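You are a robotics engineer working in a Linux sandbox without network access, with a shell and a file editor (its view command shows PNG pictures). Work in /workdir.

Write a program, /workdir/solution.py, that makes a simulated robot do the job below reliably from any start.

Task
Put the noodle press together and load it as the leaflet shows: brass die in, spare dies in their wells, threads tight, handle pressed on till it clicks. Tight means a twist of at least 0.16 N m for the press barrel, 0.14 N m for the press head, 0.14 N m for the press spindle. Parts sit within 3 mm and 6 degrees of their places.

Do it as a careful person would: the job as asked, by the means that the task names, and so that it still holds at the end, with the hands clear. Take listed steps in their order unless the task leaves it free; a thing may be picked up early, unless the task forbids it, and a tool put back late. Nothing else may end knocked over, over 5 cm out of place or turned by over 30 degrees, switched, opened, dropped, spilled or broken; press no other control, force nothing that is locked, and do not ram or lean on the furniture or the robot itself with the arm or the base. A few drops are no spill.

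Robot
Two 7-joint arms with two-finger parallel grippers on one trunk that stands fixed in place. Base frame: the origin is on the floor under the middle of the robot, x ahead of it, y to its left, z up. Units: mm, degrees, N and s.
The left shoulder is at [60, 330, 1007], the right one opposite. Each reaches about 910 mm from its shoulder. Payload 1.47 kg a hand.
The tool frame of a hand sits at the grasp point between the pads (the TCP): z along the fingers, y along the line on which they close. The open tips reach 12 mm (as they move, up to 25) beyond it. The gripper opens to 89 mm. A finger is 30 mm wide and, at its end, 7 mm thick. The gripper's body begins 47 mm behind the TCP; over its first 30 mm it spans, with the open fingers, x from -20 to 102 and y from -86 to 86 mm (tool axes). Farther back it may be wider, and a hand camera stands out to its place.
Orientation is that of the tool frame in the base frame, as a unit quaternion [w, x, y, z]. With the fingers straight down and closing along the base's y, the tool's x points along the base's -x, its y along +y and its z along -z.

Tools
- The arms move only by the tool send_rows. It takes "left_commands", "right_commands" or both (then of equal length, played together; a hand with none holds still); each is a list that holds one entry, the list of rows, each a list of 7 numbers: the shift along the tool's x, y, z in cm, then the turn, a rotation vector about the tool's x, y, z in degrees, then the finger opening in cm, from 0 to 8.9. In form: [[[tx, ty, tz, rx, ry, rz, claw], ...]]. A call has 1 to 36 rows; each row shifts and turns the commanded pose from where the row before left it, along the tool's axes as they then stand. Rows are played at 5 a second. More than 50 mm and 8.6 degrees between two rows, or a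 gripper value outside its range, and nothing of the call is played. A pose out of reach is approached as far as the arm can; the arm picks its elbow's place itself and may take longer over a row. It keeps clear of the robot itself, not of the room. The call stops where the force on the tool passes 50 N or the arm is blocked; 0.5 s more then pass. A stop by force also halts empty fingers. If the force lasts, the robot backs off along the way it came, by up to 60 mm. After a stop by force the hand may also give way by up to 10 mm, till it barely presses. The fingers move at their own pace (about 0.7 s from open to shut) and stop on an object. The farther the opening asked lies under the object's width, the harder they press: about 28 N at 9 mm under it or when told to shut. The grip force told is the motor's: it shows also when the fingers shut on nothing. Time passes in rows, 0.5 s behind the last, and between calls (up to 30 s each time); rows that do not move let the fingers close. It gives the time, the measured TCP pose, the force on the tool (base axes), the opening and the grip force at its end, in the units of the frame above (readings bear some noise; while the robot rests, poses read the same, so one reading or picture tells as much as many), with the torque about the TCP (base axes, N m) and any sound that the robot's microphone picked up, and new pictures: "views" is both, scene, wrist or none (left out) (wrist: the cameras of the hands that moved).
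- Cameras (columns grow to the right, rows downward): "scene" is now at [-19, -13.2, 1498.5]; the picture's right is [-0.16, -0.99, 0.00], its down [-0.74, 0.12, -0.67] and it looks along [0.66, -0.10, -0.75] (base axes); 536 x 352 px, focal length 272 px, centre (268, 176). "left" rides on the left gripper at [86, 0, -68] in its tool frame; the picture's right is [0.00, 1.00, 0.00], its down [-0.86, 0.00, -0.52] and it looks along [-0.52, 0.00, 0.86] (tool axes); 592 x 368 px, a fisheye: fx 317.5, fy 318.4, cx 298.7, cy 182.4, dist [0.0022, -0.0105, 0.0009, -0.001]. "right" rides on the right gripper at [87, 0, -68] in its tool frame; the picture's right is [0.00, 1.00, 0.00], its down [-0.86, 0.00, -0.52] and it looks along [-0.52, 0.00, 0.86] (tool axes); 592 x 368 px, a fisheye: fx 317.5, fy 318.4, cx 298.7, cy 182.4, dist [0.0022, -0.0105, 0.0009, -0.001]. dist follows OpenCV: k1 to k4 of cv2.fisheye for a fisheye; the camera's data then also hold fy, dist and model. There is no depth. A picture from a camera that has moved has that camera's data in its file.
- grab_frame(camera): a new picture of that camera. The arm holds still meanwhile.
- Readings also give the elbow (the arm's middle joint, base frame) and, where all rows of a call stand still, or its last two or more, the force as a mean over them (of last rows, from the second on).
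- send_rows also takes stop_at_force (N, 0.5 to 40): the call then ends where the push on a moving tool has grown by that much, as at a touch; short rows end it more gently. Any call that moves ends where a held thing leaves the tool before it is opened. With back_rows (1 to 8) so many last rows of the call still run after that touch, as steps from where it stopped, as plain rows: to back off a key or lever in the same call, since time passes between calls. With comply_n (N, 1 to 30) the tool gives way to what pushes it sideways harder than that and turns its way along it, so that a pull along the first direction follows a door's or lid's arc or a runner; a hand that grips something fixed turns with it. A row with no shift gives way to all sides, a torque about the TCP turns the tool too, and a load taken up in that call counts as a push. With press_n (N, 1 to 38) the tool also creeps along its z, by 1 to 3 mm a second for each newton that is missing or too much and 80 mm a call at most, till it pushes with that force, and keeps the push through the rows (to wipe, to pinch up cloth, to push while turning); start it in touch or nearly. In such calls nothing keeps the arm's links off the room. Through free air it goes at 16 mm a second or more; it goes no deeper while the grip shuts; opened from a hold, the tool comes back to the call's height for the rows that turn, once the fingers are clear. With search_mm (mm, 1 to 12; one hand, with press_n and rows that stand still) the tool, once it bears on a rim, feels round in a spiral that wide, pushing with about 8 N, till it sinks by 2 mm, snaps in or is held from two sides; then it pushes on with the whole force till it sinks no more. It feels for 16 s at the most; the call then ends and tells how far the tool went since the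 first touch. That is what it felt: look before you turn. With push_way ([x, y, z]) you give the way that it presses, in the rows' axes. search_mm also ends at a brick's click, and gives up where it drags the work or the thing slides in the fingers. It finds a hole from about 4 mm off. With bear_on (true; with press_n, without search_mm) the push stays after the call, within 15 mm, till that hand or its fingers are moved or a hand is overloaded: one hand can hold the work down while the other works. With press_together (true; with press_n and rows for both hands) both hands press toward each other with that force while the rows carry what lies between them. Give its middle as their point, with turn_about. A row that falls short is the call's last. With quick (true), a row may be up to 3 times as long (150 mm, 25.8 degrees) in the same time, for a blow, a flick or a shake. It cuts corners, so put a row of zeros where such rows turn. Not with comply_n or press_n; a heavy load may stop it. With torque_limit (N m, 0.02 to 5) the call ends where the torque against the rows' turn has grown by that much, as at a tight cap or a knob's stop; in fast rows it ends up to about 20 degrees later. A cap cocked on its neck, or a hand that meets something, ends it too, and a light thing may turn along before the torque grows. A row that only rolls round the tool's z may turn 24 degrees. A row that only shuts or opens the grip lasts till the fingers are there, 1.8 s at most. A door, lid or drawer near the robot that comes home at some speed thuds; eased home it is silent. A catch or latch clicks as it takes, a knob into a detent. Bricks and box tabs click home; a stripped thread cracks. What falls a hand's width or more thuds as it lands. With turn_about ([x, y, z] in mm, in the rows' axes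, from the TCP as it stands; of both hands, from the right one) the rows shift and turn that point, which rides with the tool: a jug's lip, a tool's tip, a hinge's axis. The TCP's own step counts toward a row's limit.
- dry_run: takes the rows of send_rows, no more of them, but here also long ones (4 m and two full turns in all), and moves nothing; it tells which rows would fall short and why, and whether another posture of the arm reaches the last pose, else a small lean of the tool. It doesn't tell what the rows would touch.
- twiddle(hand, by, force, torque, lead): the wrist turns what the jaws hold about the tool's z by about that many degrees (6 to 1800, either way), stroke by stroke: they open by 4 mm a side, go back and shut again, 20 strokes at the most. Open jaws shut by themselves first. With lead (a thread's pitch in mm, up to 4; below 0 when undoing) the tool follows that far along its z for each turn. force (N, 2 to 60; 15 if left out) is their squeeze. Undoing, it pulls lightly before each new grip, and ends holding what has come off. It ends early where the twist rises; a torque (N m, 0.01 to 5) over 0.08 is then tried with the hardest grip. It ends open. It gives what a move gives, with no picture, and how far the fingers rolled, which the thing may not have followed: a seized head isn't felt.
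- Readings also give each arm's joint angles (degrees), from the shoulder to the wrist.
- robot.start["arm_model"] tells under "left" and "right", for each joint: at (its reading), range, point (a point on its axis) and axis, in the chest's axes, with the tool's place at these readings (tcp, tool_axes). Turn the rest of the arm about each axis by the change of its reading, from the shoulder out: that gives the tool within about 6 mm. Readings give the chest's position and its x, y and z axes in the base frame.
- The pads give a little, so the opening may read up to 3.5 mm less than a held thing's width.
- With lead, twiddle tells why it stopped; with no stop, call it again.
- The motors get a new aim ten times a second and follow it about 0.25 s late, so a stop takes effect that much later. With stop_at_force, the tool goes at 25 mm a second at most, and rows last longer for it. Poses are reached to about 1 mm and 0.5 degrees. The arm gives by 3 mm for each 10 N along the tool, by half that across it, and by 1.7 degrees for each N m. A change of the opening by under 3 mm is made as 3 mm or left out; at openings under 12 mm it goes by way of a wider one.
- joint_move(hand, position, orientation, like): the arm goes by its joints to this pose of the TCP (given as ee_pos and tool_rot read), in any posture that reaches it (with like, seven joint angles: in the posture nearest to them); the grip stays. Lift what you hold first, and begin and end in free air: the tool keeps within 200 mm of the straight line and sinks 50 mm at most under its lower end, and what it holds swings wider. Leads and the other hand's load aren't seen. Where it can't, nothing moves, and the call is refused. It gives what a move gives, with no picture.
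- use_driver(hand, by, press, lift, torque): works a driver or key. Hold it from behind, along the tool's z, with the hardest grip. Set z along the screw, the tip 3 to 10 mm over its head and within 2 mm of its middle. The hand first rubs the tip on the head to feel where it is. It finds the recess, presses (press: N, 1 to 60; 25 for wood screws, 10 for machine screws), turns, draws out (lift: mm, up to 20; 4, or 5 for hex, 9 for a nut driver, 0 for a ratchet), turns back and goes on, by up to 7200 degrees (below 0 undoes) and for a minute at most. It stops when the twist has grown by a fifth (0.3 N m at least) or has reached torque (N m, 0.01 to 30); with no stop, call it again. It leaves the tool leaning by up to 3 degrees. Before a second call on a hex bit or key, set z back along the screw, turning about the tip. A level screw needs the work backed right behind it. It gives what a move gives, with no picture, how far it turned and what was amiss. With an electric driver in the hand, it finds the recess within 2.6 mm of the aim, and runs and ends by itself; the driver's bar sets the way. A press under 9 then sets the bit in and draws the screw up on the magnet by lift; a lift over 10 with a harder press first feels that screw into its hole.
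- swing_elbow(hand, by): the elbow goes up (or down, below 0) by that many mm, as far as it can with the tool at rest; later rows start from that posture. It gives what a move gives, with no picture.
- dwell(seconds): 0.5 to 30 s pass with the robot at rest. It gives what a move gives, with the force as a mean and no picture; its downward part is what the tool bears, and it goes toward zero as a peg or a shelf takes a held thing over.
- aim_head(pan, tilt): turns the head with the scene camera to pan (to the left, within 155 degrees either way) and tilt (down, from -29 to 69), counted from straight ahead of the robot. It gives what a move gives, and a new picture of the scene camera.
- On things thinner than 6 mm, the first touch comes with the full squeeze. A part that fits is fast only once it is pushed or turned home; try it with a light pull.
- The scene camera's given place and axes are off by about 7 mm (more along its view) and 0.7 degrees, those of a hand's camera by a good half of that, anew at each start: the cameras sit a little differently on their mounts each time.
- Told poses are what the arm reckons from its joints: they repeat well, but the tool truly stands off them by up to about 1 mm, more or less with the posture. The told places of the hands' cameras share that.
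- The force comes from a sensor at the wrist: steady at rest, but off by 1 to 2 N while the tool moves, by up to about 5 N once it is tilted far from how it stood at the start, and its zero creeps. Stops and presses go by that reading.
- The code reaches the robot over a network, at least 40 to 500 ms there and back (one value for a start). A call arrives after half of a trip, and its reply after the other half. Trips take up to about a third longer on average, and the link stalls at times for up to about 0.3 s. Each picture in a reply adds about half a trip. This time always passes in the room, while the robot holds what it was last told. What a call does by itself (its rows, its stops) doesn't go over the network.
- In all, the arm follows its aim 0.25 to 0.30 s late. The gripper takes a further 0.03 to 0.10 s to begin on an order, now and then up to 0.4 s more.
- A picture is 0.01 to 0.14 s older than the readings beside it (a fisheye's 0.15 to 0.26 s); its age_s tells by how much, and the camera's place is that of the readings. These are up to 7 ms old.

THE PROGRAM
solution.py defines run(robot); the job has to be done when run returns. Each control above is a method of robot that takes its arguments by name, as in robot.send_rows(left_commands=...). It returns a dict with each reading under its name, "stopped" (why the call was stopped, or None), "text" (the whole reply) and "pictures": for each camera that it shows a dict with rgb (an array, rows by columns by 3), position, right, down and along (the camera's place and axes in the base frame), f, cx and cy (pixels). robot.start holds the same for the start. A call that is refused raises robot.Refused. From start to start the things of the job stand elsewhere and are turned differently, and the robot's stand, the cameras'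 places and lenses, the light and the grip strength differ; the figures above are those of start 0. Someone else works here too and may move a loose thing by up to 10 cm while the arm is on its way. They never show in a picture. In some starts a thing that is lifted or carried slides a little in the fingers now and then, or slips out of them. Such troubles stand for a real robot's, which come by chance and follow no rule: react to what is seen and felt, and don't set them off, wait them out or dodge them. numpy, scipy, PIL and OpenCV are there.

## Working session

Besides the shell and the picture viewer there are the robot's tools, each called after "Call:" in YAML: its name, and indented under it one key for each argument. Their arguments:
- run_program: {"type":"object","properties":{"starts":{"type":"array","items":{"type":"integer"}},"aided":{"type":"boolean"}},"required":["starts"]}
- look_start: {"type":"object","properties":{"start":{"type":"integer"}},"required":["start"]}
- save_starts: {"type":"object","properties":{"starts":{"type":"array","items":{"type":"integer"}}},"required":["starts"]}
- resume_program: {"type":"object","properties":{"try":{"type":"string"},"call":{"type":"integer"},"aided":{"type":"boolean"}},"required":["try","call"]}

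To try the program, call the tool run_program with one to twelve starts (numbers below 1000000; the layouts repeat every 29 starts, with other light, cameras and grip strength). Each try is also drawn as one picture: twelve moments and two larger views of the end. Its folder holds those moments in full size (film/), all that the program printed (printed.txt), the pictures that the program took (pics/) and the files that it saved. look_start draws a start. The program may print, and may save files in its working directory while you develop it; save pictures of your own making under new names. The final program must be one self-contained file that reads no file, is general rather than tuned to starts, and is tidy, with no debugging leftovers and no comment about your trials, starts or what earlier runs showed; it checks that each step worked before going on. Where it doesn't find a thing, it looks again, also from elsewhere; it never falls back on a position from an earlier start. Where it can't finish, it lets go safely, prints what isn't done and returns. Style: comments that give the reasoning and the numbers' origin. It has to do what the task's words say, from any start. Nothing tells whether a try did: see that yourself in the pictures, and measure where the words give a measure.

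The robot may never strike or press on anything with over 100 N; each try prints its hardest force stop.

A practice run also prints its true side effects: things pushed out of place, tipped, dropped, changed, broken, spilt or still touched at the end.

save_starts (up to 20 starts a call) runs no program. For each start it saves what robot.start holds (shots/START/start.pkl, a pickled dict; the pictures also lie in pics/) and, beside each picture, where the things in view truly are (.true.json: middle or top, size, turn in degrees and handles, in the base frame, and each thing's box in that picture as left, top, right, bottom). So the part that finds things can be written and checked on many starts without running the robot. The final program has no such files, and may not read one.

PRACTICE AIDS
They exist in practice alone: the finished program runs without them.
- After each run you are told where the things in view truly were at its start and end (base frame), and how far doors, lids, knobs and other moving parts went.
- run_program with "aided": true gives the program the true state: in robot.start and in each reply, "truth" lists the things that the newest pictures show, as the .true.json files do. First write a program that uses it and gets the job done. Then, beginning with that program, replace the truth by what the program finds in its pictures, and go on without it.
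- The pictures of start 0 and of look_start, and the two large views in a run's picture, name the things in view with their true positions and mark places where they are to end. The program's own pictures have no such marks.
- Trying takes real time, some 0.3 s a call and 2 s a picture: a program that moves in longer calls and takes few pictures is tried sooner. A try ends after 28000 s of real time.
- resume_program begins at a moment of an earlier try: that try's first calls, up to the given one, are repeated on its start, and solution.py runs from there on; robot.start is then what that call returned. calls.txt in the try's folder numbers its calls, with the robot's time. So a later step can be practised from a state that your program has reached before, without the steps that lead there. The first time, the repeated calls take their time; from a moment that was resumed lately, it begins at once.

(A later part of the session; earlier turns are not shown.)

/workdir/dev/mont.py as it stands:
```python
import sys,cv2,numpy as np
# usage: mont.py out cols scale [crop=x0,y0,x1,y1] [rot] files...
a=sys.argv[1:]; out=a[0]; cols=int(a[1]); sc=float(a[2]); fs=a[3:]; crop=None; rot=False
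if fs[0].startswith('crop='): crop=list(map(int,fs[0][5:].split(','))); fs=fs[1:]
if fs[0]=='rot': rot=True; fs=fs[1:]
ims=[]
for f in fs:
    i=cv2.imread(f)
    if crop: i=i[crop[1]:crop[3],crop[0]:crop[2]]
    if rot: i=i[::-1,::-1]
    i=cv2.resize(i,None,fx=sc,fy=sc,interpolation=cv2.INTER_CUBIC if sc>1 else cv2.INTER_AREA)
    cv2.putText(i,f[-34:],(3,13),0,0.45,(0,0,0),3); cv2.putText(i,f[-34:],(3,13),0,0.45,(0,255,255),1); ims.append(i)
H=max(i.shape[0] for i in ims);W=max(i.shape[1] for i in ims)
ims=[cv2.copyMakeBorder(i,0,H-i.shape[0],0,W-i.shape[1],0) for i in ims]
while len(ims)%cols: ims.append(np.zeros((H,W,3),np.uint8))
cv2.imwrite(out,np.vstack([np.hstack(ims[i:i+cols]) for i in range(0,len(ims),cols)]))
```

Call:
resume_program:
  try: "010_start24"
  call: 302
  aided: true

```text
start 24: the program crashed; ended at 550 s after 18 calls; force stops 0; side effects: noodle handle is still touched; picture: runs/011_start24/film.png
truly, at the start (base frame, mm): noodle press stand middle [670.0, -47.0, 765.0], turned -91.0 degrees; brass die middle [552.0, 72.0, 744.0], turned -122.0 degrees; dough roll middle [630.0, -209.0, 757.0], turned -82.0 degrees; press piston middle [608.0, -402.0, 747.0], turned -64.0 degrees; silver die middle [581.0, -291.0, 744.0], turned -94.0 degrees; black die middle [591.0, 163.0, 744.0], turned -88.0 degrees; press barrel middle [863.0, 252.0, 780.0], turned -111.0 degrees; press head middle [800.0, 113.0, 751.0], turned -85.0 degrees; press spindle middle [765.0, -365.0, 773.0], turned -90.0 degrees; press handle middle [753.0, -237.0, 745.0], turned -79.0 degrees
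truly, at the end (base frame, mm): noodle press stand middle [643.0, -50.0, 777.0], turned -107.0 degrees; brass die middle [641.0, -47.0, 808.0], turned -142.0 degrees; dough roll middle [640.0, -42.0, 838.0], turned -88.0 degrees; press piston middle [640.0, -39.0, 872.0], turned -55.0 degrees; silver die middle [581.0, -291.0, 744.0], turned -94.0 degrees; black die middle [591.0, 163.0, 744.0], turned -88.0 degrees; press barrel middle [641.0, -43.0, 844.0], turned -108.0 degrees; press head middle [640.0, -37.0, 896.0], turned -85.0 degrees; press spindle middle [640.0, -34.0, 922.0], turned 13.0 degrees; press handle middle [669.0, -47.0, 950.0], turned 12.0 degrees; leaflet middle [1038.0, -68.0, 868.0], turned -77.0 degrees
hover      t536 p[ 753.3 -236.8  795. ] d[0.26 0.2  0.1 ] dr[-0.09  0.07  0.03] F[-0.2, -0.3, -1.2] T[0.04, -0.04, 0.02] g41.6/0.1 
stretch 623.2243501430682
down       t538 p[ 753.7 -237.2  764. ] d[ 0.65 -0.2   0.1 ] dr[-0.09  0.07  0.03] F[-0.1, -0.2, -1.0] T[0.02, -0.01, 0.02] g41.6/0.0 
grip       t540 p[ 753.7 -237.   763.9] d[0.65 0.   0.  ] dr[-0.09  0.07  0.03] F[0.2, -0.7, -0.9] T[0.07, -0.01, 0.03] g26.0/28.4 
lifted     t541 p[ 753.6 -236.9  779.5] d[0.55 0.1  0.6 ] dr[-0.09  0.07  0.03] F[0.0, -0.3, -2.3] T[0.03, 0.0, 0.02] g26.0/28.3 
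over       t547 p[665.7 -44.6 971.2] d[ -4.55   2.01 -10.67] dr[-0.54  0.83  0.53] F[2.7, -12.0, -6.4] T[-0.4, -0.13, 0.29] g25.6/28.2 
   TRUE handle_over_wrong press spindle [639.0, -32.0, 923.0] 13.0 7 [884.0, 962.0]
   TRUE handle_over_wrong press handle [668.0, -45.0, 951.0] 12.0 38 [908.0, 994.0]
wrong0     t548 p[666.3 -45.5 970.6] d[-3.95  1.11 -9.77] dr[-0.54  0.71  0.53] F[2.6, -13.0, -4.5] T[-0.39, -0.16, 0.32] g25.6/27.7 
wrong1     t550 p[666.4 -46.  970.3] d[-3.85  0.61 -8.57] dr[-0.54  0.71  0.53] F[2.8, -13.7, -2.9] T[-0.42, -0.14, 0.33] g25.6/28.2 
   TRUE x press handle [669.0, -47.0, 950.0] 12.0 38 [907.0, 993.0]
Traceback (most recent call last):
  File "solution.py", line 88, in run
    if a.st['right_contact_force'][2]>(8 if name=='wrong' else 36): break
       ~~~~^^^^^^^^^^^^^^^^^^^^^^^
KeyError: 'right_contact_force'
```

```bash
cd /workdir/runs/; cut -c1-210 011*/printed.txt | sed 's/ dr\[[^]]*\]//' | head -70; cd 011*; python3 ../../dev/mont.py /tmp/m.png 4 1.3 crop=120,20,480,368 rot handle_pre.png handle_held.png handle_over_wrong.png handle_in_wrong.png handle_over_right.png handle_in_right.png handle_done.png handle_pushed.png
```

```text
hover      t536 p[ 753.3 -236.8  795. ] d[0.26 0.2  0.1 ] F[-0.2, -0.3, -1.2] T[0.04, -0.04, 0.02] g41.6/0.1 
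stretch 623.2243501430682
down       t538 p[ 753.7 -237.2  764. ] d[ 0.65 -0.2   0.1 ] F[-0.1, -0.2, -1.0] T[0.02, -0.01, 0.02] g41.6/0.0 
grip       t540 p[ 753.7 -237.   763.9] d[0.65 0.   0.  ] F[0.2, -0.7, -0.9] T[0.07, -0.01, 0.03] g26.0/28.4 
lifted     t541 p[ 753.6 -236.9  779.5] d[0.55 0.1  0.6 ] F[0.0, -0.3, -2.3] T[0.03, 0.0, 0.02] g26.0/28.3 
over       t547 p[665.7 -44.6 971.2] d[ -4.55   2.01 -10.67] F[2.7, -12.0, -6.4] T[-0.4, -0.13, 0.29] g25.6/28.2 
   TRUE handle_over_wrong press spindle [639.0, -32.0, 923.0] 13.0 7 [884.0, 962.0]
   TRUE handle_over_wrong press handle [668.0, -45.0, 951.0] 12.0 38 [908.0, 994.0]
wrong0     t548 p[666.3 -45.5 970.6] d[-3.95  1.11 -9.77] F[2.6, -13.0, -4.5] T[-0.39, -0.16, 0.32] g25.6/27.7 
wrong1     t550 p[666.4 -46.  970.3] d[-3.85  0.61 -8.57] F[2.8, -13.7, -2.9] T[-0.42, -0.14, 0.33] g25.6/28.2 
   TRUE x press handle [669.0, -47.0, 950.0] 12.0 38 [907.0, 993.0]
Traceback (most recent call last):
  File "solution.py", line 88, in run
    if a.st['right_contact_force'][2]>(8 if name=='wrong' else 36): break
       ~~~~^^^^^^^^^^^^^^^^^^^^^^^
KeyError: 'right_contact_force'[ WARN:0@0.026] global loadsave.cpp:275 findDecoder imread_('handle_in_wrong.png'): can't open/read file: check file path/integrity
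Traceback (most recent call last):
  File "/workdir/runs/011_start24/../../dev/mont.py", line 9, in <module>
    if crop: i=i[crop[1]:crop[3],crop[0]:crop[2]]
               ~^^^^^^^^^^^^^^^^^^^^^^^^^^^^^^^^^
TypeError: 'NoneType' object is not subscriptable
```

View /tmp/m.png

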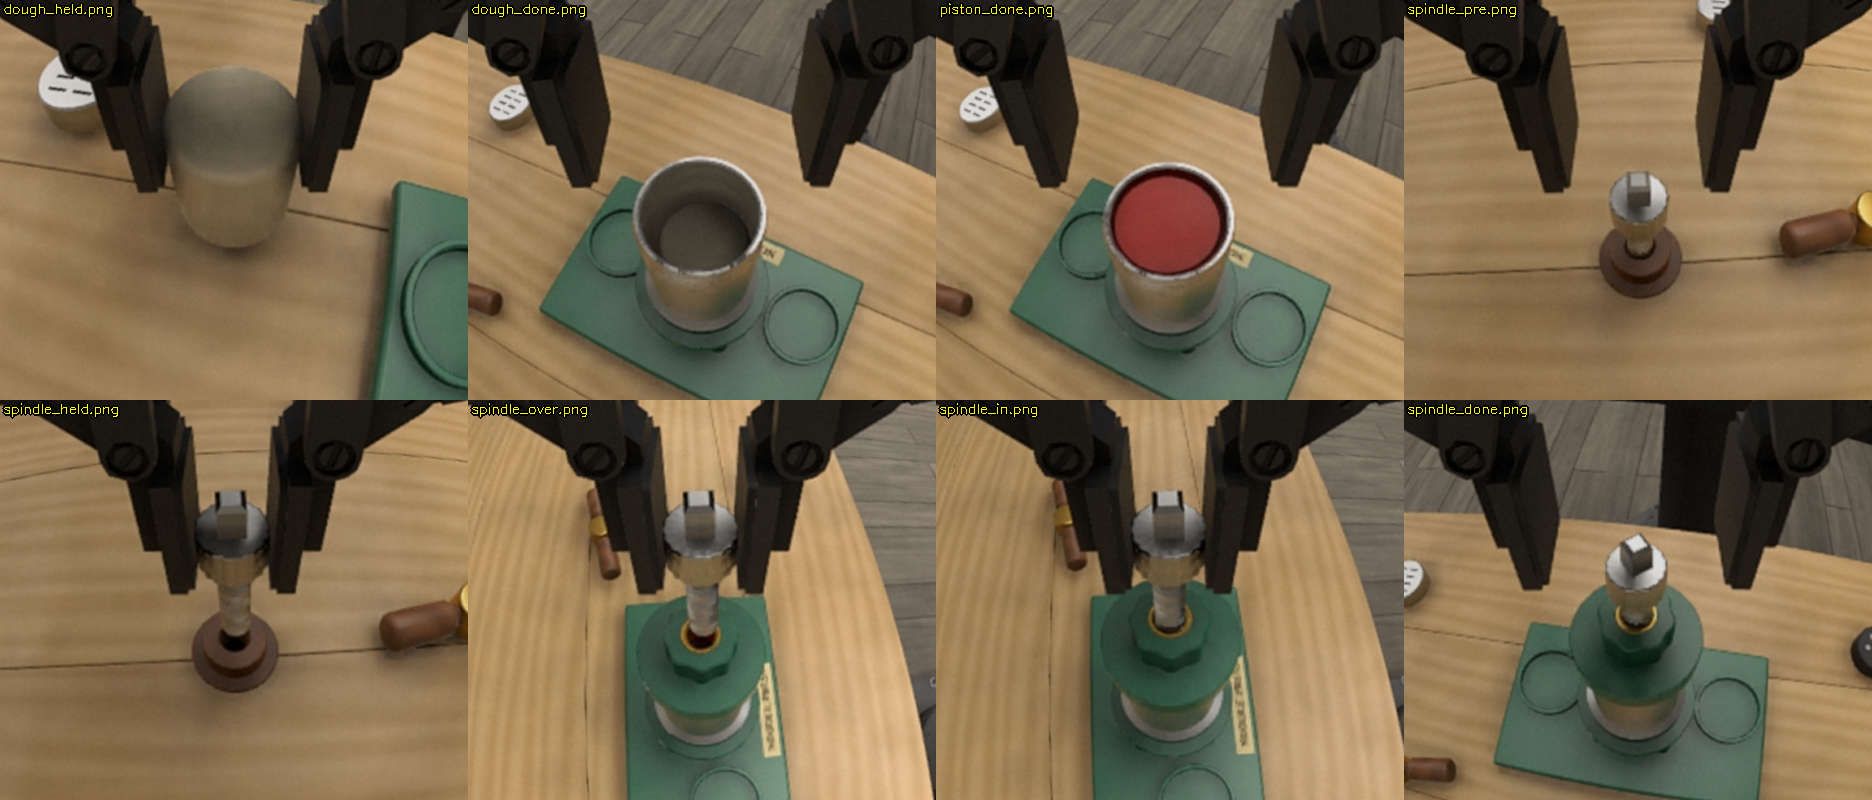

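```bash
cd /workdir; ls; ls dev runs runs/011_start24; cat dev/lib1.py; cat dev/ex8.py
```

```text
dev
pics
runs
shots
solution.py
start0
dev:
ex1.py
ex2.py
ex3.py
ex4.py
ex5.py
ex6.py
ex7.py
ex8.py
geo1.py
geo2.py
lib0.py
lib1.py
mont.py
mount24r.npy
vis0.py

runs:
003_start4
004_start0
005_start24
006_start24
007_start24
008_start24
009_start24
010_start24
011_start24

runs/011_start24:
calls.txt
film
film.png
handle_held.pkl
handle_held.png
handle_over_wrong.pkl
handle_over_wrong.png
handle_pre.pkl
handle_pre.png
pics
printed.txt
solution.py
x.pkl
x.png
import numpy as np, cv2, pickle
from scipy.spatial.transform import Rotation as Rot
np.set_printoptions(suppress=True,precision=2,linewidth=200)
def qmat(q): return Rot.from_quat([q[1],q[2],q[3],q[0]]).as_matrix()
def mquat(R):
    x,y,z,w=Rot.from_matrix(R).as_quat(); return [float(w),float(x),float(y),float(z)]
def rz(a): return Rot.from_euler('z',a,degrees=True).as_matrix()
def ry(a): return Rot.from_euler('y',a,degrees=True).as_matrix()
def tool(az,lean,flip=True): return rz(az)@ry(-lean)@np.diag([1.,-1,-1] if flip else [-1.,1,-1])
def tip(g): return np.interp(g,[0,22,36,46,56,70,89],[24.7,25,24.5,23.6,22,18.7,12.3])
UP=np.array([0,0,1.])
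class Arm:
    def __init__(s,robot,h):
        s.r=robot; s.h=h; s.st=robot.start; s.gap=robot.start[h+'_finger_gap']; s.aim=s.pose(); s.S=np.array([60,330 if h=='left' else -330,1007.])
    def pose(s): return np.array(s.st[s.h+'_ee_pos']),qmat(s.st[s.h+'_tool_rot'])
    def az(s,p): return np.degrees(np.arctan2(p[1]-s.S[1],p[0]-s.S[0]))
    def stretch(s,p,R):
        q=p-247*R[:,2]-s.S; a=q@R[:,2]; return np.hypot(a,np.sqrt(q@q-a*a)-76)
    def show(s,tag):
        r=s.st;h=s.h; p,R=s.pose()
        print(f"{tag:10s} t{r['t']:.0f} p{p} d{p-s.aim[0]} dr{np.degrees(Rot.from_matrix(R@s.aim[1].T).as_rotvec())} F{r[h+'_contact_force']} T{r[h+'_torque']} g{r[h+'_finger_gap']}/{r[h+'_finger_force']}",{k:v for k,v in r.items() if not k.startswith(('left','right','chest','head','stopped in')) and k not in('t','text','pictures','truth','arm_model') and v is not None} or '')
    def play(s,ways,step=40,turn=8,tag=None,**kw):
        p,R=s.aim; out=[]
        for q,Q,g in ways:
            q=np.array(q,float); rv=Rot.from_matrix(R.T@Q).as_rotvec()
            n=int(max(1,np.ceil(np.linalg.norm(q-p)/step-1e-6),np.ceil(np.degrees(np.linalg.norm(rv))/turn-1e-6)))
            p0=p
            for i in range(n):
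                d=np.round(R.T@(p0+(q-p0)*(i+1)/n-p)/10,2); t=np.round(np.degrees(Rot.from_matrix(R.T@Q).as_rotvec())/(n-i),2)
                out.append([*map(float,d),*map(float,t),min(8.9,g/10)]); p=p+R@d*10; R=R@Rot.from_rotvec(np.radians(t)).as_matrix()
            s.gap=g
        s.aim=(p,R)
        for i in range(0,len(out),36):
            s.st=s.r.send_rows(**{s.h+'_commands':[out[i:i+36]]},**kw)
            if s.st['stopped']: break
        if tag or s.st['stopped']: s.show(tag or '')
        if s.st['stopped'] or 'press_n' in kw or 'comply_n' in kw: s.aim=s.pose()
        return s.st
    def go(s,p=None,R=None,gap=None,rest=0,**kw):
        w=(s.aim[0] if p is None else p,s.aim[1] if R is None else R,s.gap if gap is None else gap)
        return s.play([w]*(1+rest),**kw)
    def by(s,d,**kw): return s.go(s.aim[0]+d,**kw)
    def jm(s,p,R):
        sg=1 if s.h=='right' else -1; az=s.az(p); yaw=np.degrees(np.arctan2(R[1,1],R[0,1]))+90
        s.st=s.r.joint_move(hand=s.h,position=list(map(float,p)),orientation=mquat(R),like=[float(sg*az),35,0,90,0,55,float((sg*(az-yaw)+180)%360-180)])
        s.aim=(np.array(p,float),R); s.show('jm'); print(s.st[s.h+'_joint angles'])
    def dwell(s,t=.5,tag='dwell'): s.st=s.r.dwell(seconds=t); s.show(tag)
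    def snap(s,name,cam=None,who=()):
        cam=cam or s.h; r=s.st=s.r.grab_frame(camera=cam); pic=r['pictures'][cam]
        pickle.dump(dict(pic=pic,state={k:v for k,v in r.items() if k not in('pictures','arm_model')}),open(name+'.pkl','wb'))
        cv2.imwrite(name+'.png',pic['rgb'][...,::-1])
        for t in r.get('truth',[]):
            if any(w in t['name'] for w in who): print('   TRUE',name,t['name'],t['centre'],t['yaw'],t['tilt'],t['foot_top_z'])
        return {t['name']:t for t in r.get('truth',[])}
def grasp(top,low,w,lean):
    """tool-z offset of the contact middle and its height over the foot"""
    L=min(30,top-low-15*np.sin(np.radians(lean))); k=tip(w)-L/2
    return k,low+L/2*np.cos(np.radians(lean))+15*np.sin(np.radians(lean))
def pick(a,c,top,low,w,lean,shut,name,zt=735,az=None,flip=True,wide=16):
    k,hm=grasp(top,low,w,lean); R=tool(a.az(c) if az is None else az,lean,flip); foot=np.array([c[0],c[1],zt]); p=foot+hm*UP-k*R[:,2]
    a.go([*a.aim[0][:2],max(a.aim[0][2],900)]); a.go([p[0],p[1],900],R,gap=w+wide); a.aim=a.pose(); a.go(p+(top-low+15)*UP,R,rest=2,tag='hover'); a.snap(name+'_pre'); print('stretch',a.stretch(p,R))
    a.go(p,step=12,rest=1,tag='down'); a.go(gap=shut,rest=2,tag='grip')
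    off=R.T@(foot-p); a.by(15*UP,step=8,rest=3,tag='lifted'); a.snap(name+'_held')
    return off

def azim(R): return np.degrees(np.arctan2(R[1,1],R[0,1]))+90
def arc(a,st,deg,gap,dz=0,per=8):
    n=int(np.ceil(abs(deg)/per)); p,R=a.aim
    return [(st+rz(deg*i/n)@(p-st)+dz*i/n*UP,rz(deg*i/n)@R,gap) for i in range(1,n+1)]
def place(a,st,z,off,R,name,who,force=4,over=15,under=4):
    p=st+z*UP-R@off
    a.go([*a.aim[0][:2],p[2]+50]); a.go(p+50*UP,R,rest=1); a.aim=a.pose(); a.go(p+over*UP,R,rest=2,tag='over'); a.snap(name+'_over',who=who); print('stretch',a.stretch(p,R))
    a.go(p-under*UP,step=1,stop_at_force=force,tag='seat'); print('foot z',(a.pose()[0]+a.pose()[1]@off-st)); a.snap(name+'_in',who=who)
def run(robot):
    L=Arm(robot,'left'); a=Rr=Arm(robot,'right')
    st=np.array([670.3,-46.6,735])
    a.go([*a.aim[0][:2],1000]); a.go([680,-200,1000],tool(-40,0))
    L.go([640,200,900],tool(-90,10))
    off=pick(a,(753,-237),20,4,26,0,0,'handle',az=-79)
    # the underside, seen by the other hand
    a.go([*a.aim[0][:2],1020]); 
    for az,name in ((-50+45,'wrong'),(-50,'right')):
        R=tool(az,0); p=st+214*UP-R@off
        a.go(p+25*UP,R,rest=1); a.aim=a.pose(); a.go(p+4*UP,R,rest=2,tag='over'); a.snap('handle_over_'+name,who=['handle','spindle'])
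        for k in range(14):
            a.by(-1.5*UP,rest=2,tag=f'{name}{k}')
            if k%2: a.snap('x',who=['handle'])
            if a.st['right_contact_force'][2]>(8 if name=='wrong' else 36): break
        a.snap('handle_in_'+name,who=['handle','spindle'])
        if name=='wrong': a.go(p+15*UP,rest=1,tag='back')
    a.go(gap=40,rest=2,tag='open'); a.by(30*UP,rest=2); a.snap('handle_done',who=['handle','spindle'])
    a.go(gap=0,rest=1); a.by(-25*UP,step=1,stop_at_force=3,tag='touch')
    for k in range(10):
        a.by(-1.5*UP,rest=2,tag=f'push{k}')
        if a.st['right_contact_force'][2]>38: break
    a.by(30*UP,rest=1); a.go(gap=60,rest=2); a.snap('handle_pushed',who=['handle','spindle'])
```

```bash
cd /workdir; cat dev/ex7.py; cat dev/ex4.py; cat dev/vis0.py; cat dev/geo2.py; cat dev/mont.py
```

```text
def screw(a,st,name,who,w,stroke,pitch,n=14,lim=.16,per=7):
    for k in range(n):
        a.aim=a.pose()
        r=a.play(arc(a,st,-stroke,0,-pitch*stroke/360,per=per),torque_limit=lim,tag=f'turn{k}')
        a.snap(f'x',who=who)
        if r['stopped'] and k>0: break
        a.go(gap=w+12,rest=1); a.aim=a.pose(); a.play(arc(a,st,(a.az(st)+stroke/2-azim(a.aim[1])+90)%360-90,w+12)); a.go(gap=0,rest=1)
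def run(robot):
    L=Arm(robot,'left'); Rr=Arm(robot,'right'); L.gap=70
    st=np.array([670.3,-46.6,735]); P={'dough':(630,-209),'piston':(608,-402),'head':(800,113),'spindle':(765,-365)}
    L.go([600,300,950],tool(-5,10))
    a=Rr; lean=8
    off=pick(a,P['dough'],44,24,43,lean,38,'dough')
    place(a,st,142-22,off,tool(a.az(st),lean),'dough',['dough'],over=35)
    a.go(gap=58,rest=2,tag='open'); a.by(40*UP,rest=2); a.snap('dough_done',who=['dough'])
    off=pick(a,P['piston'],24,12,46,lean,0,'piston')
    place(a,st,142-11,off,tool(a.az(st),lean),'piston',['piston'],over=25,under=0)
    a.go(gap=58,rest=2,tag='open'); a.by(40*UP,rest=2); a.snap('piston_done',who=['piston','dough'])
    a.go([580,-400,950],tool(-8,10))
    a=L; lean=17
    off=pick(a,P['head'],32,15.5,32,lean,0,'head')
    place(a,st,134,off,tool(a.az(st)+40,lean),'head',['head'],over=22,force=5)
    a.by(-1.5*UP,rest=2,tag='press')
    screw(a,st,'head',['head'],33,100,3,lim=.2)
    w=arc(a,st,-20,0,per=2); a.play(w+w[-1:]*3,tag='tight')
    a.go(gap=60,rest=1); a.by(40*UP,rest=2); a.snap('head_done',who=['head','barrel','stand'])
    L.go([600,300,950],tool(-5,10))
    a=Rr; lean=8
    k,hm=grasp(64,48,22,lean); c=P['spindle']; R=tool(a.az(c),lean); foot=np.array([*c,735]); p=foot+hm*UP-k*R[:,2]
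    a.go([p[0],p[1],900],R,gap=38); a.aim=a.pose(); a.go(p+40*UP,R,rest=2); a.snap('spindle_pre'); a.go(p,step=10,rest=1,tag='down'); a.go(gap=0,rest=2,tag='grip')
    off=R.T@(foot-p); a.by(30*UP,step=4,rest=3,tag='lifted'); a.snap('spindle_held',who=['spindle'])
    place(a,st,140,off,tool(a.az(st)+60,lean),'spindle',['spindle'],over=35,force=4)
    a.by(-1.5*UP,rest=2,tag='press')
    screw(a,st,'spindle',['spindle'],22,120,4,n=25,lim=.12)
    for k in range(12):
        w=arc(a,st,-3,0); a.play(w+w[-1:]*3,tag=f's{k}')
        if k%3==0: a.snap('x',who=['spindle'])
    a.go(gap=50,rest=1); a.by(30*UP,rest=2); a.snap('spindle_done',who=['spindle','head','barrel','stand'])
def run(robot):
    L=Arm(robot,'left'); Rr=Arm(robot,'right')
    L.jm([580,330,930],tool(0,10)); Rr.jm([580,-400,930],tool(-8,10))
    T=L.snap('s0','scene'); c=lambda n:np.array(T[n]['centre'])
    st=np.r_[c('noodle press stand')[:2],735]
    a=L; lean=8
    off=pick(a,c('brass die'),18,6,46,lean,0,'brass')
    R=tool(a.az(st),lean); p=st+52*UP-R@off
    a.go([*a.aim[0][:2],p[2]+40]); a.go(p+40*UP,R); a.go(p+14*UP,rest=2,tag='over'); a.snap('brass_over',who=['brass'])
    a.go(p-3*UP,step=1,stop_at_force=4,tag='seat'); print('foot z',(a.pose()[0]+R@off-st)); a.snap('brass_in',who=['brass'])
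    a.go(gap=60,rest=1); a.by(40*UP,rest=2); a.snap('brass_done',who=['brass','stand'])
    lean=25
    off=pick(a,c('press barrel'),90,52,56,lean,0,'barrel')
    R=tool(a.az(st)+40,lean); p=st+52*UP-R@off
    a.go([*a.aim[0][:2],p[2]+40]); a.go(p+40*UP,R); a.go(p+22*UP,rest=2,tag='over'); a.snap('barrel_over',who=['barrel'])
    a.go(p-3*UP,step=1,stop_at_force=5,tag='seat'); print('foot z',(a.pose()[0]+R@off-st)); a.snap('barrel_in',who=['barrel'])
    a.by(-1.5*UP,rest=2,tag='press')
    def arc(deg,gap,dz=0,per=8):
        n=int(np.ceil(abs(deg)/per)); p,R=a.aim
        return [(st+rz(deg*i/n)@(p-st)+dz*i/n*UP,rz(deg*i/n)@R,gap) for i in range(1,n+1)]
    for k in range(12):
        for j in range(2):
            r=a.play(arc(-40,0,-.3,per=4),torque_limit=.2,tag=f'turn{k}')
            if r['stopped']: break
        a.dwell(); a.snap(f'barrel_t{k}',who=['barrel','stand'])
        if r['stopped'] and k>0: break
        a.go(gap=66,rest=1,tag='open'); a.play(arc(a.az(st)+40-np.degrees(np.arctan2(a.aim[1][1,2],a.aim[1][0,2])),66)); a.go(gap=0,rest=1,tag='shut')
    a.go(gap=70,rest=1); a.by(60*UP,rest=2); a.snap('barrel_done',who=['barrel','stand'])
import numpy as np, cv2, pickle
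from scipy.spatial.transform import Rotation as Rot
from scipy.optimize import least_squares
def rotv(v): return Rot.from_rotvec(v).as_matrix()
class View:
    def __init__(s,pic,mount=np.zeros(6)):
        s.pic=pic; s.img=cv2.GaussianBlur(pic['rgb'].astype(np.float32),(0,0),0.7); s.set(mount)
    def set(s,m):
        p=s.pic; A=np.column_stack([p['right'],p['down'],p['along']])
        s.eye=np.array(p['position'])+A@m[:3]; s.A=A@rotv(np.radians(m[3:]))
    def project(s,P):
        p=s.pic; c=(np.asarray(P,float)-s.eye)@s.A; r=np.hypot(c[...,0],c[...,1])+1e-9; t=np.arctan2(r,c[...,2])
        k=p['dist']; t2=t*t; d=t*(1+t2*(k[0]+t2*(k[1]+t2*(k[2]+t2*k[3]))))/r
        return np.stack([p['cx']+p['f']*d*c[...,0],p['cy']+p['fy']*d*c[...,1]],-1)
    def ray(s,uv):
        p=s.pic; uv=np.asarray(uv,float); x=(uv[...,0]-p['cx'])/p['f']; y=(uv[...,1]-p['cy'])/p['fy']; d=np.hypot(x,y)+1e-9; t=d.copy(); k=p['dist']
        for _ in range(5): t2=t*t; t=d/(1+t2*(k[0]+t2*(k[1]+t2*(k[2]+t2*k[3]))))
        return np.stack([np.sin(t)*x/d,np.sin(t)*y/d,np.cos(t)],-1)@s.A.T
    def at(s,uv,z):
        d=s.ray(uv); return s.eye+d*((z-s.eye[2])/d[...,2])[...,None]
    def sample(s,uv):
        uv=np.asarray(uv,np.float32); return cv2.remap(s.img,uv[...,0],uv[...,1],cv2.INTER_LINEAR,borderMode=cv2.BORDER_REPLICATE)
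def load(f,m=np.zeros(6)):
    d=pickle.load(open(f,'rb')); v=View(d['pic'],m); v.state=d['state']; return v
def unroll(v,c,az,rs,zs,sc=8):
    """picture on the vertical plane through c that faces the camera"""
    d=np.array(c[:2])-v.eye[:2]; d/=np.linalg.norm(d); n=np.array([d[1],-d[0],0])
    r=np.arange(rs[0],rs[1],1/sc); z=np.arange(zs[1],zs[0],-1/sc)
    P=np.array([c[0],c[1],0])+r[None,:,None]*n+z[:,None,None]*np.array([0,0,1.])
    uv=v.project(P).astype(np.float32); return cv2.remap(v.pic['rgb'],uv[...,0],uv[...,1],cv2.INTER_CUBIC)[...,::-1].copy()
def draw(v,rings,box,sc=4,col=(0,255,255)):
    im=cv2.resize(v.pic['rgb'][...,::-1],None,fx=sc,fy=sc,interpolation=cv2.INTER_CUBIC)
    a=np.linspace(0,2*np.pi,60)
    for x,y,z,r in rings:
        uv=(v.project(np.c_[x+r*np.cos(a),y+r*np.sin(a),z+0*a])+.5)*sc-.5
        for u in uv: cv2.circle(im,(int(round(u[0])),int(round(u[1]))),1,col,-1)
    return im[box[1]*sc:box[3]*sc,box[0]*sc:box[2]*sc][::-1,::-1]
from vis0 import *
np.set_printoptions(suppress=True,precision=2,linewidth=200)
R5='../runs/005_start24/'; R6='../runs/006_start24/'
fs=[R6+f'cal{i}.pkl' for i in (6,7,8)]+[R6+'sur1.pkl',R6+'sur0.pkl']+[R5+n+'.pkl' for n in('st_top0','st_top1','st_top2','st_side')]
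vs=[load(f) for f in fs]
def hidden(P,eye,tubes):
    d=eye-P; h=np.zeros(len(P),bool)
    for ri,ro,z0,z1 in tubes:
        t0=np.clip((z0+.3-P[:,2])/d[:,2],0,1); t1=np.clip((z1-.3-P[:,2])/d[:,2],0,1)
        tc=np.clip(-(P[:,:2]*d[:,:2]).sum(1)/(d[:,:2]**2).sum(1),t0,t1)
        r=lambda t:np.linalg.norm(P[:,:2]+t[:,None]*d[:,:2],axis=1)
        h|=(t1>t0)&(r(tc)<ro-.3)&(np.maximum(r(t0),r(t1))>ri+.3)
    return h
names='x y z yaw a b h lx0 lx1 ly wx wy wr wz nr nz'.split()
x=np.r_[np.zeros(6),670,-47,735,-1, 62,102,10, -56,-42,33,-8,70,26,13,24.5,60]
def model(x,eye):
    X,Y,Z,yaw,a,b,h,lx0,lx1,ly,wx,wy,wr,wz,nr,nz=x[6:]
    P=[];T=[];K=[];t=np.linspace(.08,.92,24)[:,None]
    def line(p,q,k): P.append(np.array(p)+t*(np.array(q)-p)); T.append(0*t+(np.array(q)-p)); K.extend([k]*len(t))
    cs=[(a,b),(-a,b),(-a,-b),(a,-b)]
    for (p,q,nrm) in zip(cs,cs[1:]+cs[:1],[(0,1),(-1,0),(0,-1),(1,0)]):
        z=0 if (eye[:2]-p)@nrm>0 else h
        line((*p,z),(*q,z),0 if z else 1)
    cs=[(lx1,ly),(lx0,ly),(lx0,-ly),(lx1,-ly)]
    for p,q in zip(cs,cs[1:]+cs[:1]): line((*p,h),(*q,h),2)
    an=np.linspace(0,2*np.pi,40,endpoint=False)
    def ring(cx,cy,r,z,k): P.append(np.c_[cx+r*np.cos(an),cy+r*np.sin(an),z+0*an]); T.append(np.c_[-np.sin(an),np.cos(an),0*an]); K.extend([k]*len(an))
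    ring(wx,wy,wr,wz,3); ring(wx,-wy,wr,wz,3); ring(0,0,nr,nz,4)
    return np.vstack(P),np.vstack(T),np.array(K)
def world(x,P): return P@rotv([0,0,np.radians(x[9])]).T+x[6:9]
x0=x.copy()
for it,Rg in enumerate([10,8,6,4,3,3,2]):
    obs=[]
    for k,v in enumerate(vs):
        v.set(x[:6]); eye=(v.eye-x[6:9])@rotv([0,0,np.radians(x[9])])
        P,T,K=model(x,eye); ok=~hidden(P,eye,[(0,42,42,52),(0,28,52,58)])
        T=T/np.linalg.norm(T,axis=1)[:,None]; Nn=np.c_[T[:,1],-T[:,0],0*T[:,0]]
        uv=v.project(world(x,P)); t=v.project(world(x,P+.1*T))-uv; n=np.c_[t[:,1],-t[:,0]]; n/=np.linalg.norm(n,axis=1)[:,None]
        n*=np.sign(((v.project(world(x,P+.1*Nn))-uv)*n).sum(1))[:,None]
        s=np.arange(-Rg,Rg+.01,.25); col=v.sample(uv[:,None]+s[None,:,None]*n[:,None])
        g=np.gradient(col[...,0],axis=1); g[K==2]*=-1; gg=np.gradient(col[...,1],axis=1); g[K==3]=gg[K==3]
        j=g.argmax(1); ok&=(uv>5).all(1)&(uv<[586,362]).all(1)&(j>0)&(j<len(s)-1)&(g.max(1)>np.where(K==3,1,3))
        ok&=~((uv[:,1]>235)&(np.abs(np.abs(uv[:,0]-298)-150)<60))
        obs.append((eye,ok,uv+s[j][:,None]*n,n,K))
    def res(x):
        out=[]
        for v,(eye,ok,q,n,K) in zip(vs,obs):
            v.set(x[:6]); out.append(((v.project(world(x,model(x,eye)[0]))-q)*n).sum(1)[ok])
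        return np.r_[np.concatenate(out),x[:3]/4*3,x[3:6]/.4*3,(x[10:]-x0[10:])/3]
    r=least_squares(res,x,loss='soft_l1',f_scale=.4); x=r.x; print(x[:6],{n:round(float(v),2) for n,v in zip(names,x[6:])},np.abs(r.fun).mean())
i=0
for eye,ok,q,n,K in obs:
    f=r.fun[i:i+ok.sum()]; i+=ok.sum(); print([(int((K[ok]==k).sum()),round(float(np.median(np.abs(f[K[ok]==k]))),2)) for k in range(5) if (K[ok]==k).any()])
np.save('mount24r.npy',x[:6])
ims=[]
for v,(eye,ok,q,n,K) in list(zip(vs,obs))[::2][:4]:
    v.set(x[:6]); im=cv2.resize(v.pic['rgb'][...,::-1],None,fx=1.6,fy=1.6)
    for u in v.project(world(x,model(x,eye)[0]))[ok]: cv2.circle(im,tuple(np.round((u+.5)*1.6-.5).astype(int)),1,(0,255,255),-1)
    ims.append(im)
cv2.imwrite('/tmp/m.png',np.vstack([np.hstack(ims[:2]),np.hstack(ims[2:])]))
import sys,cv2,numpy as np
# usage: mont.py out cols scale [crop=x0,y0,x1,y1] [rot] files...
a=sys.argv[1:]; out=a[0]; cols=int(a[1]); sc=float(a[2]); fs=a[3:]; crop=None; rot=False
if fs[0].startswith('crop='): crop=list(map(int,fs[0][5:].split(','))); fs=fs[1:]
if fs[0]=='rot': rot=True; fs=fs[1:]
ims=[]
for f in fs:
    i=cv2.imread(f)
    if crop: i=i[crop[1]:crop[3],crop[0]:crop[2]]
    if rot: i=i[::-1,::-1]
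    i=cv2.resize(i,None,fx=sc,fy=sc,interpolation=cv2.INTER_CUBIC if sc>1 else cv2.INTER_AREA)
    cv2.putText(i,f[-34:],(3,13),0,0.45,(0,0,0),3); cv2.putText(i,f[-34:],(3,13),0,0.45,(0,255,255),1); ims.append(i)
H=max(i.shape[0] for i in ims);W=max(i.shape[1] for i in ims)
ims=[cv2.copyMakeBorder(i,0,H-i.shape[0],0,W-i.shape[1],0) for i in ims]
while len(ims)%cols: ims.append(np.zeros((H,W,3),np.uint8))
cv2.imwrite(out,np.vstack([np.hstack(ims[i:i+cols]) for i in range(0,len(ims),cols)]))
```

```bash
cd /workdir/runs/011_start24; cat printed.txt | cut -c1-250; tail -20 calls.txt | cut -c1-200; python3 ../../dev/mont.py /tmp/m.png 2 1 handle_pre.png handle_held.png handle_over_wrong.png x.png
```

```text
hover      t536 p[ 753.3 -236.8  795. ] d[0.26 0.2  0.1 ] dr[-0.09  0.07  0.03] F[-0.2, -0.3, -1.2] T[0.04, -0.04, 0.02] g41.6/0.1 
stretch 623.2243501430682
down       t538 p[ 753.7 -237.2  764. ] d[ 0.65 -0.2   0.1 ] dr[-0.09  0.07  0.03] F[-0.1, -0.2, -1.0] T[0.02, -0.01, 0.02] g41.6/0.0 
grip       t540 p[ 753.7 -237.   763.9] d[0.65 0.   0.  ] dr[-0.09  0.07  0.03] F[0.2, -0.7, -0.9] T[0.07, -0.01, 0.03] g26.0/28.4 
lifted     t541 p[ 753.6 -236.9  779.5] d[0.55 0.1  0.6 ] dr[-0.09  0.07  0.03] F[0.0, -0.3, -2.3] T[0.03, 0.0, 0.02] g26.0/28.3 
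over       t547 p[665.7 -44.6 971.2] d[ -4.55   2.01 -10.67] dr[-0.54  0.83  0.53] F[2.7, -12.0, -6.4] T[-0.4, -0.13, 0.29] g25.6/28.2 
   TRUE handle_over_wrong press spindle [639.0, -32.0, 923.0] 13.0 7 [884.0, 962.0]
   TRUE handle_over_wrong press handle [668.0, -45.0, 951.0] 12.0 38 [908.0, 994.0]
wrong0     t548 p[666.3 -45.5 970.6] d[-3.95  1.11 -9.77] dr[-0.54  0.71  0.53] F[2.6, -13.0, -4.5] T[-0.39, -0.16, 0.32] g25.6/27.7 
wrong1     t550 p[666.4 -46.  970.3] d[-3.85  0.61 -8.57] dr[-0.54  0.71  0.53] F[2.8, -13.7, -2.9] T[-0.42, -0.14, 0.33] g25.6/28.2 
   TRUE x press handle [669.0, -47.0, 950.0] 12.0 38 [907.0, 993.0]
Traceback (most recent call last):
  File "solution.py", line 88, in run
    if a.st['right_contact_force'][2]>(8 if name=='wrong' else 36): break
       ~~~~^^^^^^^^^^^^^^^^^^^^^^^
KeyError: 'right_contact_force'
301 526.3 s send_rows
302 526.3 s grab_frame
303 527.3 s send_rows
304 529.3 s send_rows
305 532.1 s send_rows
306 533.0 s send_rows
307 534.8 s send_rows
308 536.4 s send_rows
309 536.4 s grab_frame
310 537.9 s send_rows
311 539.5 s send_rows
312 541.1 s send_rows
313 541.1 s grab_frame
314 542.9 s send_rows
315 545.7 s send_rows
316 547.1 s send_rows
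317 547.2 s grab_frame
318 548.4 s send_rows
319 549.6 s send_rows
320 549.7 s grab_frame
```

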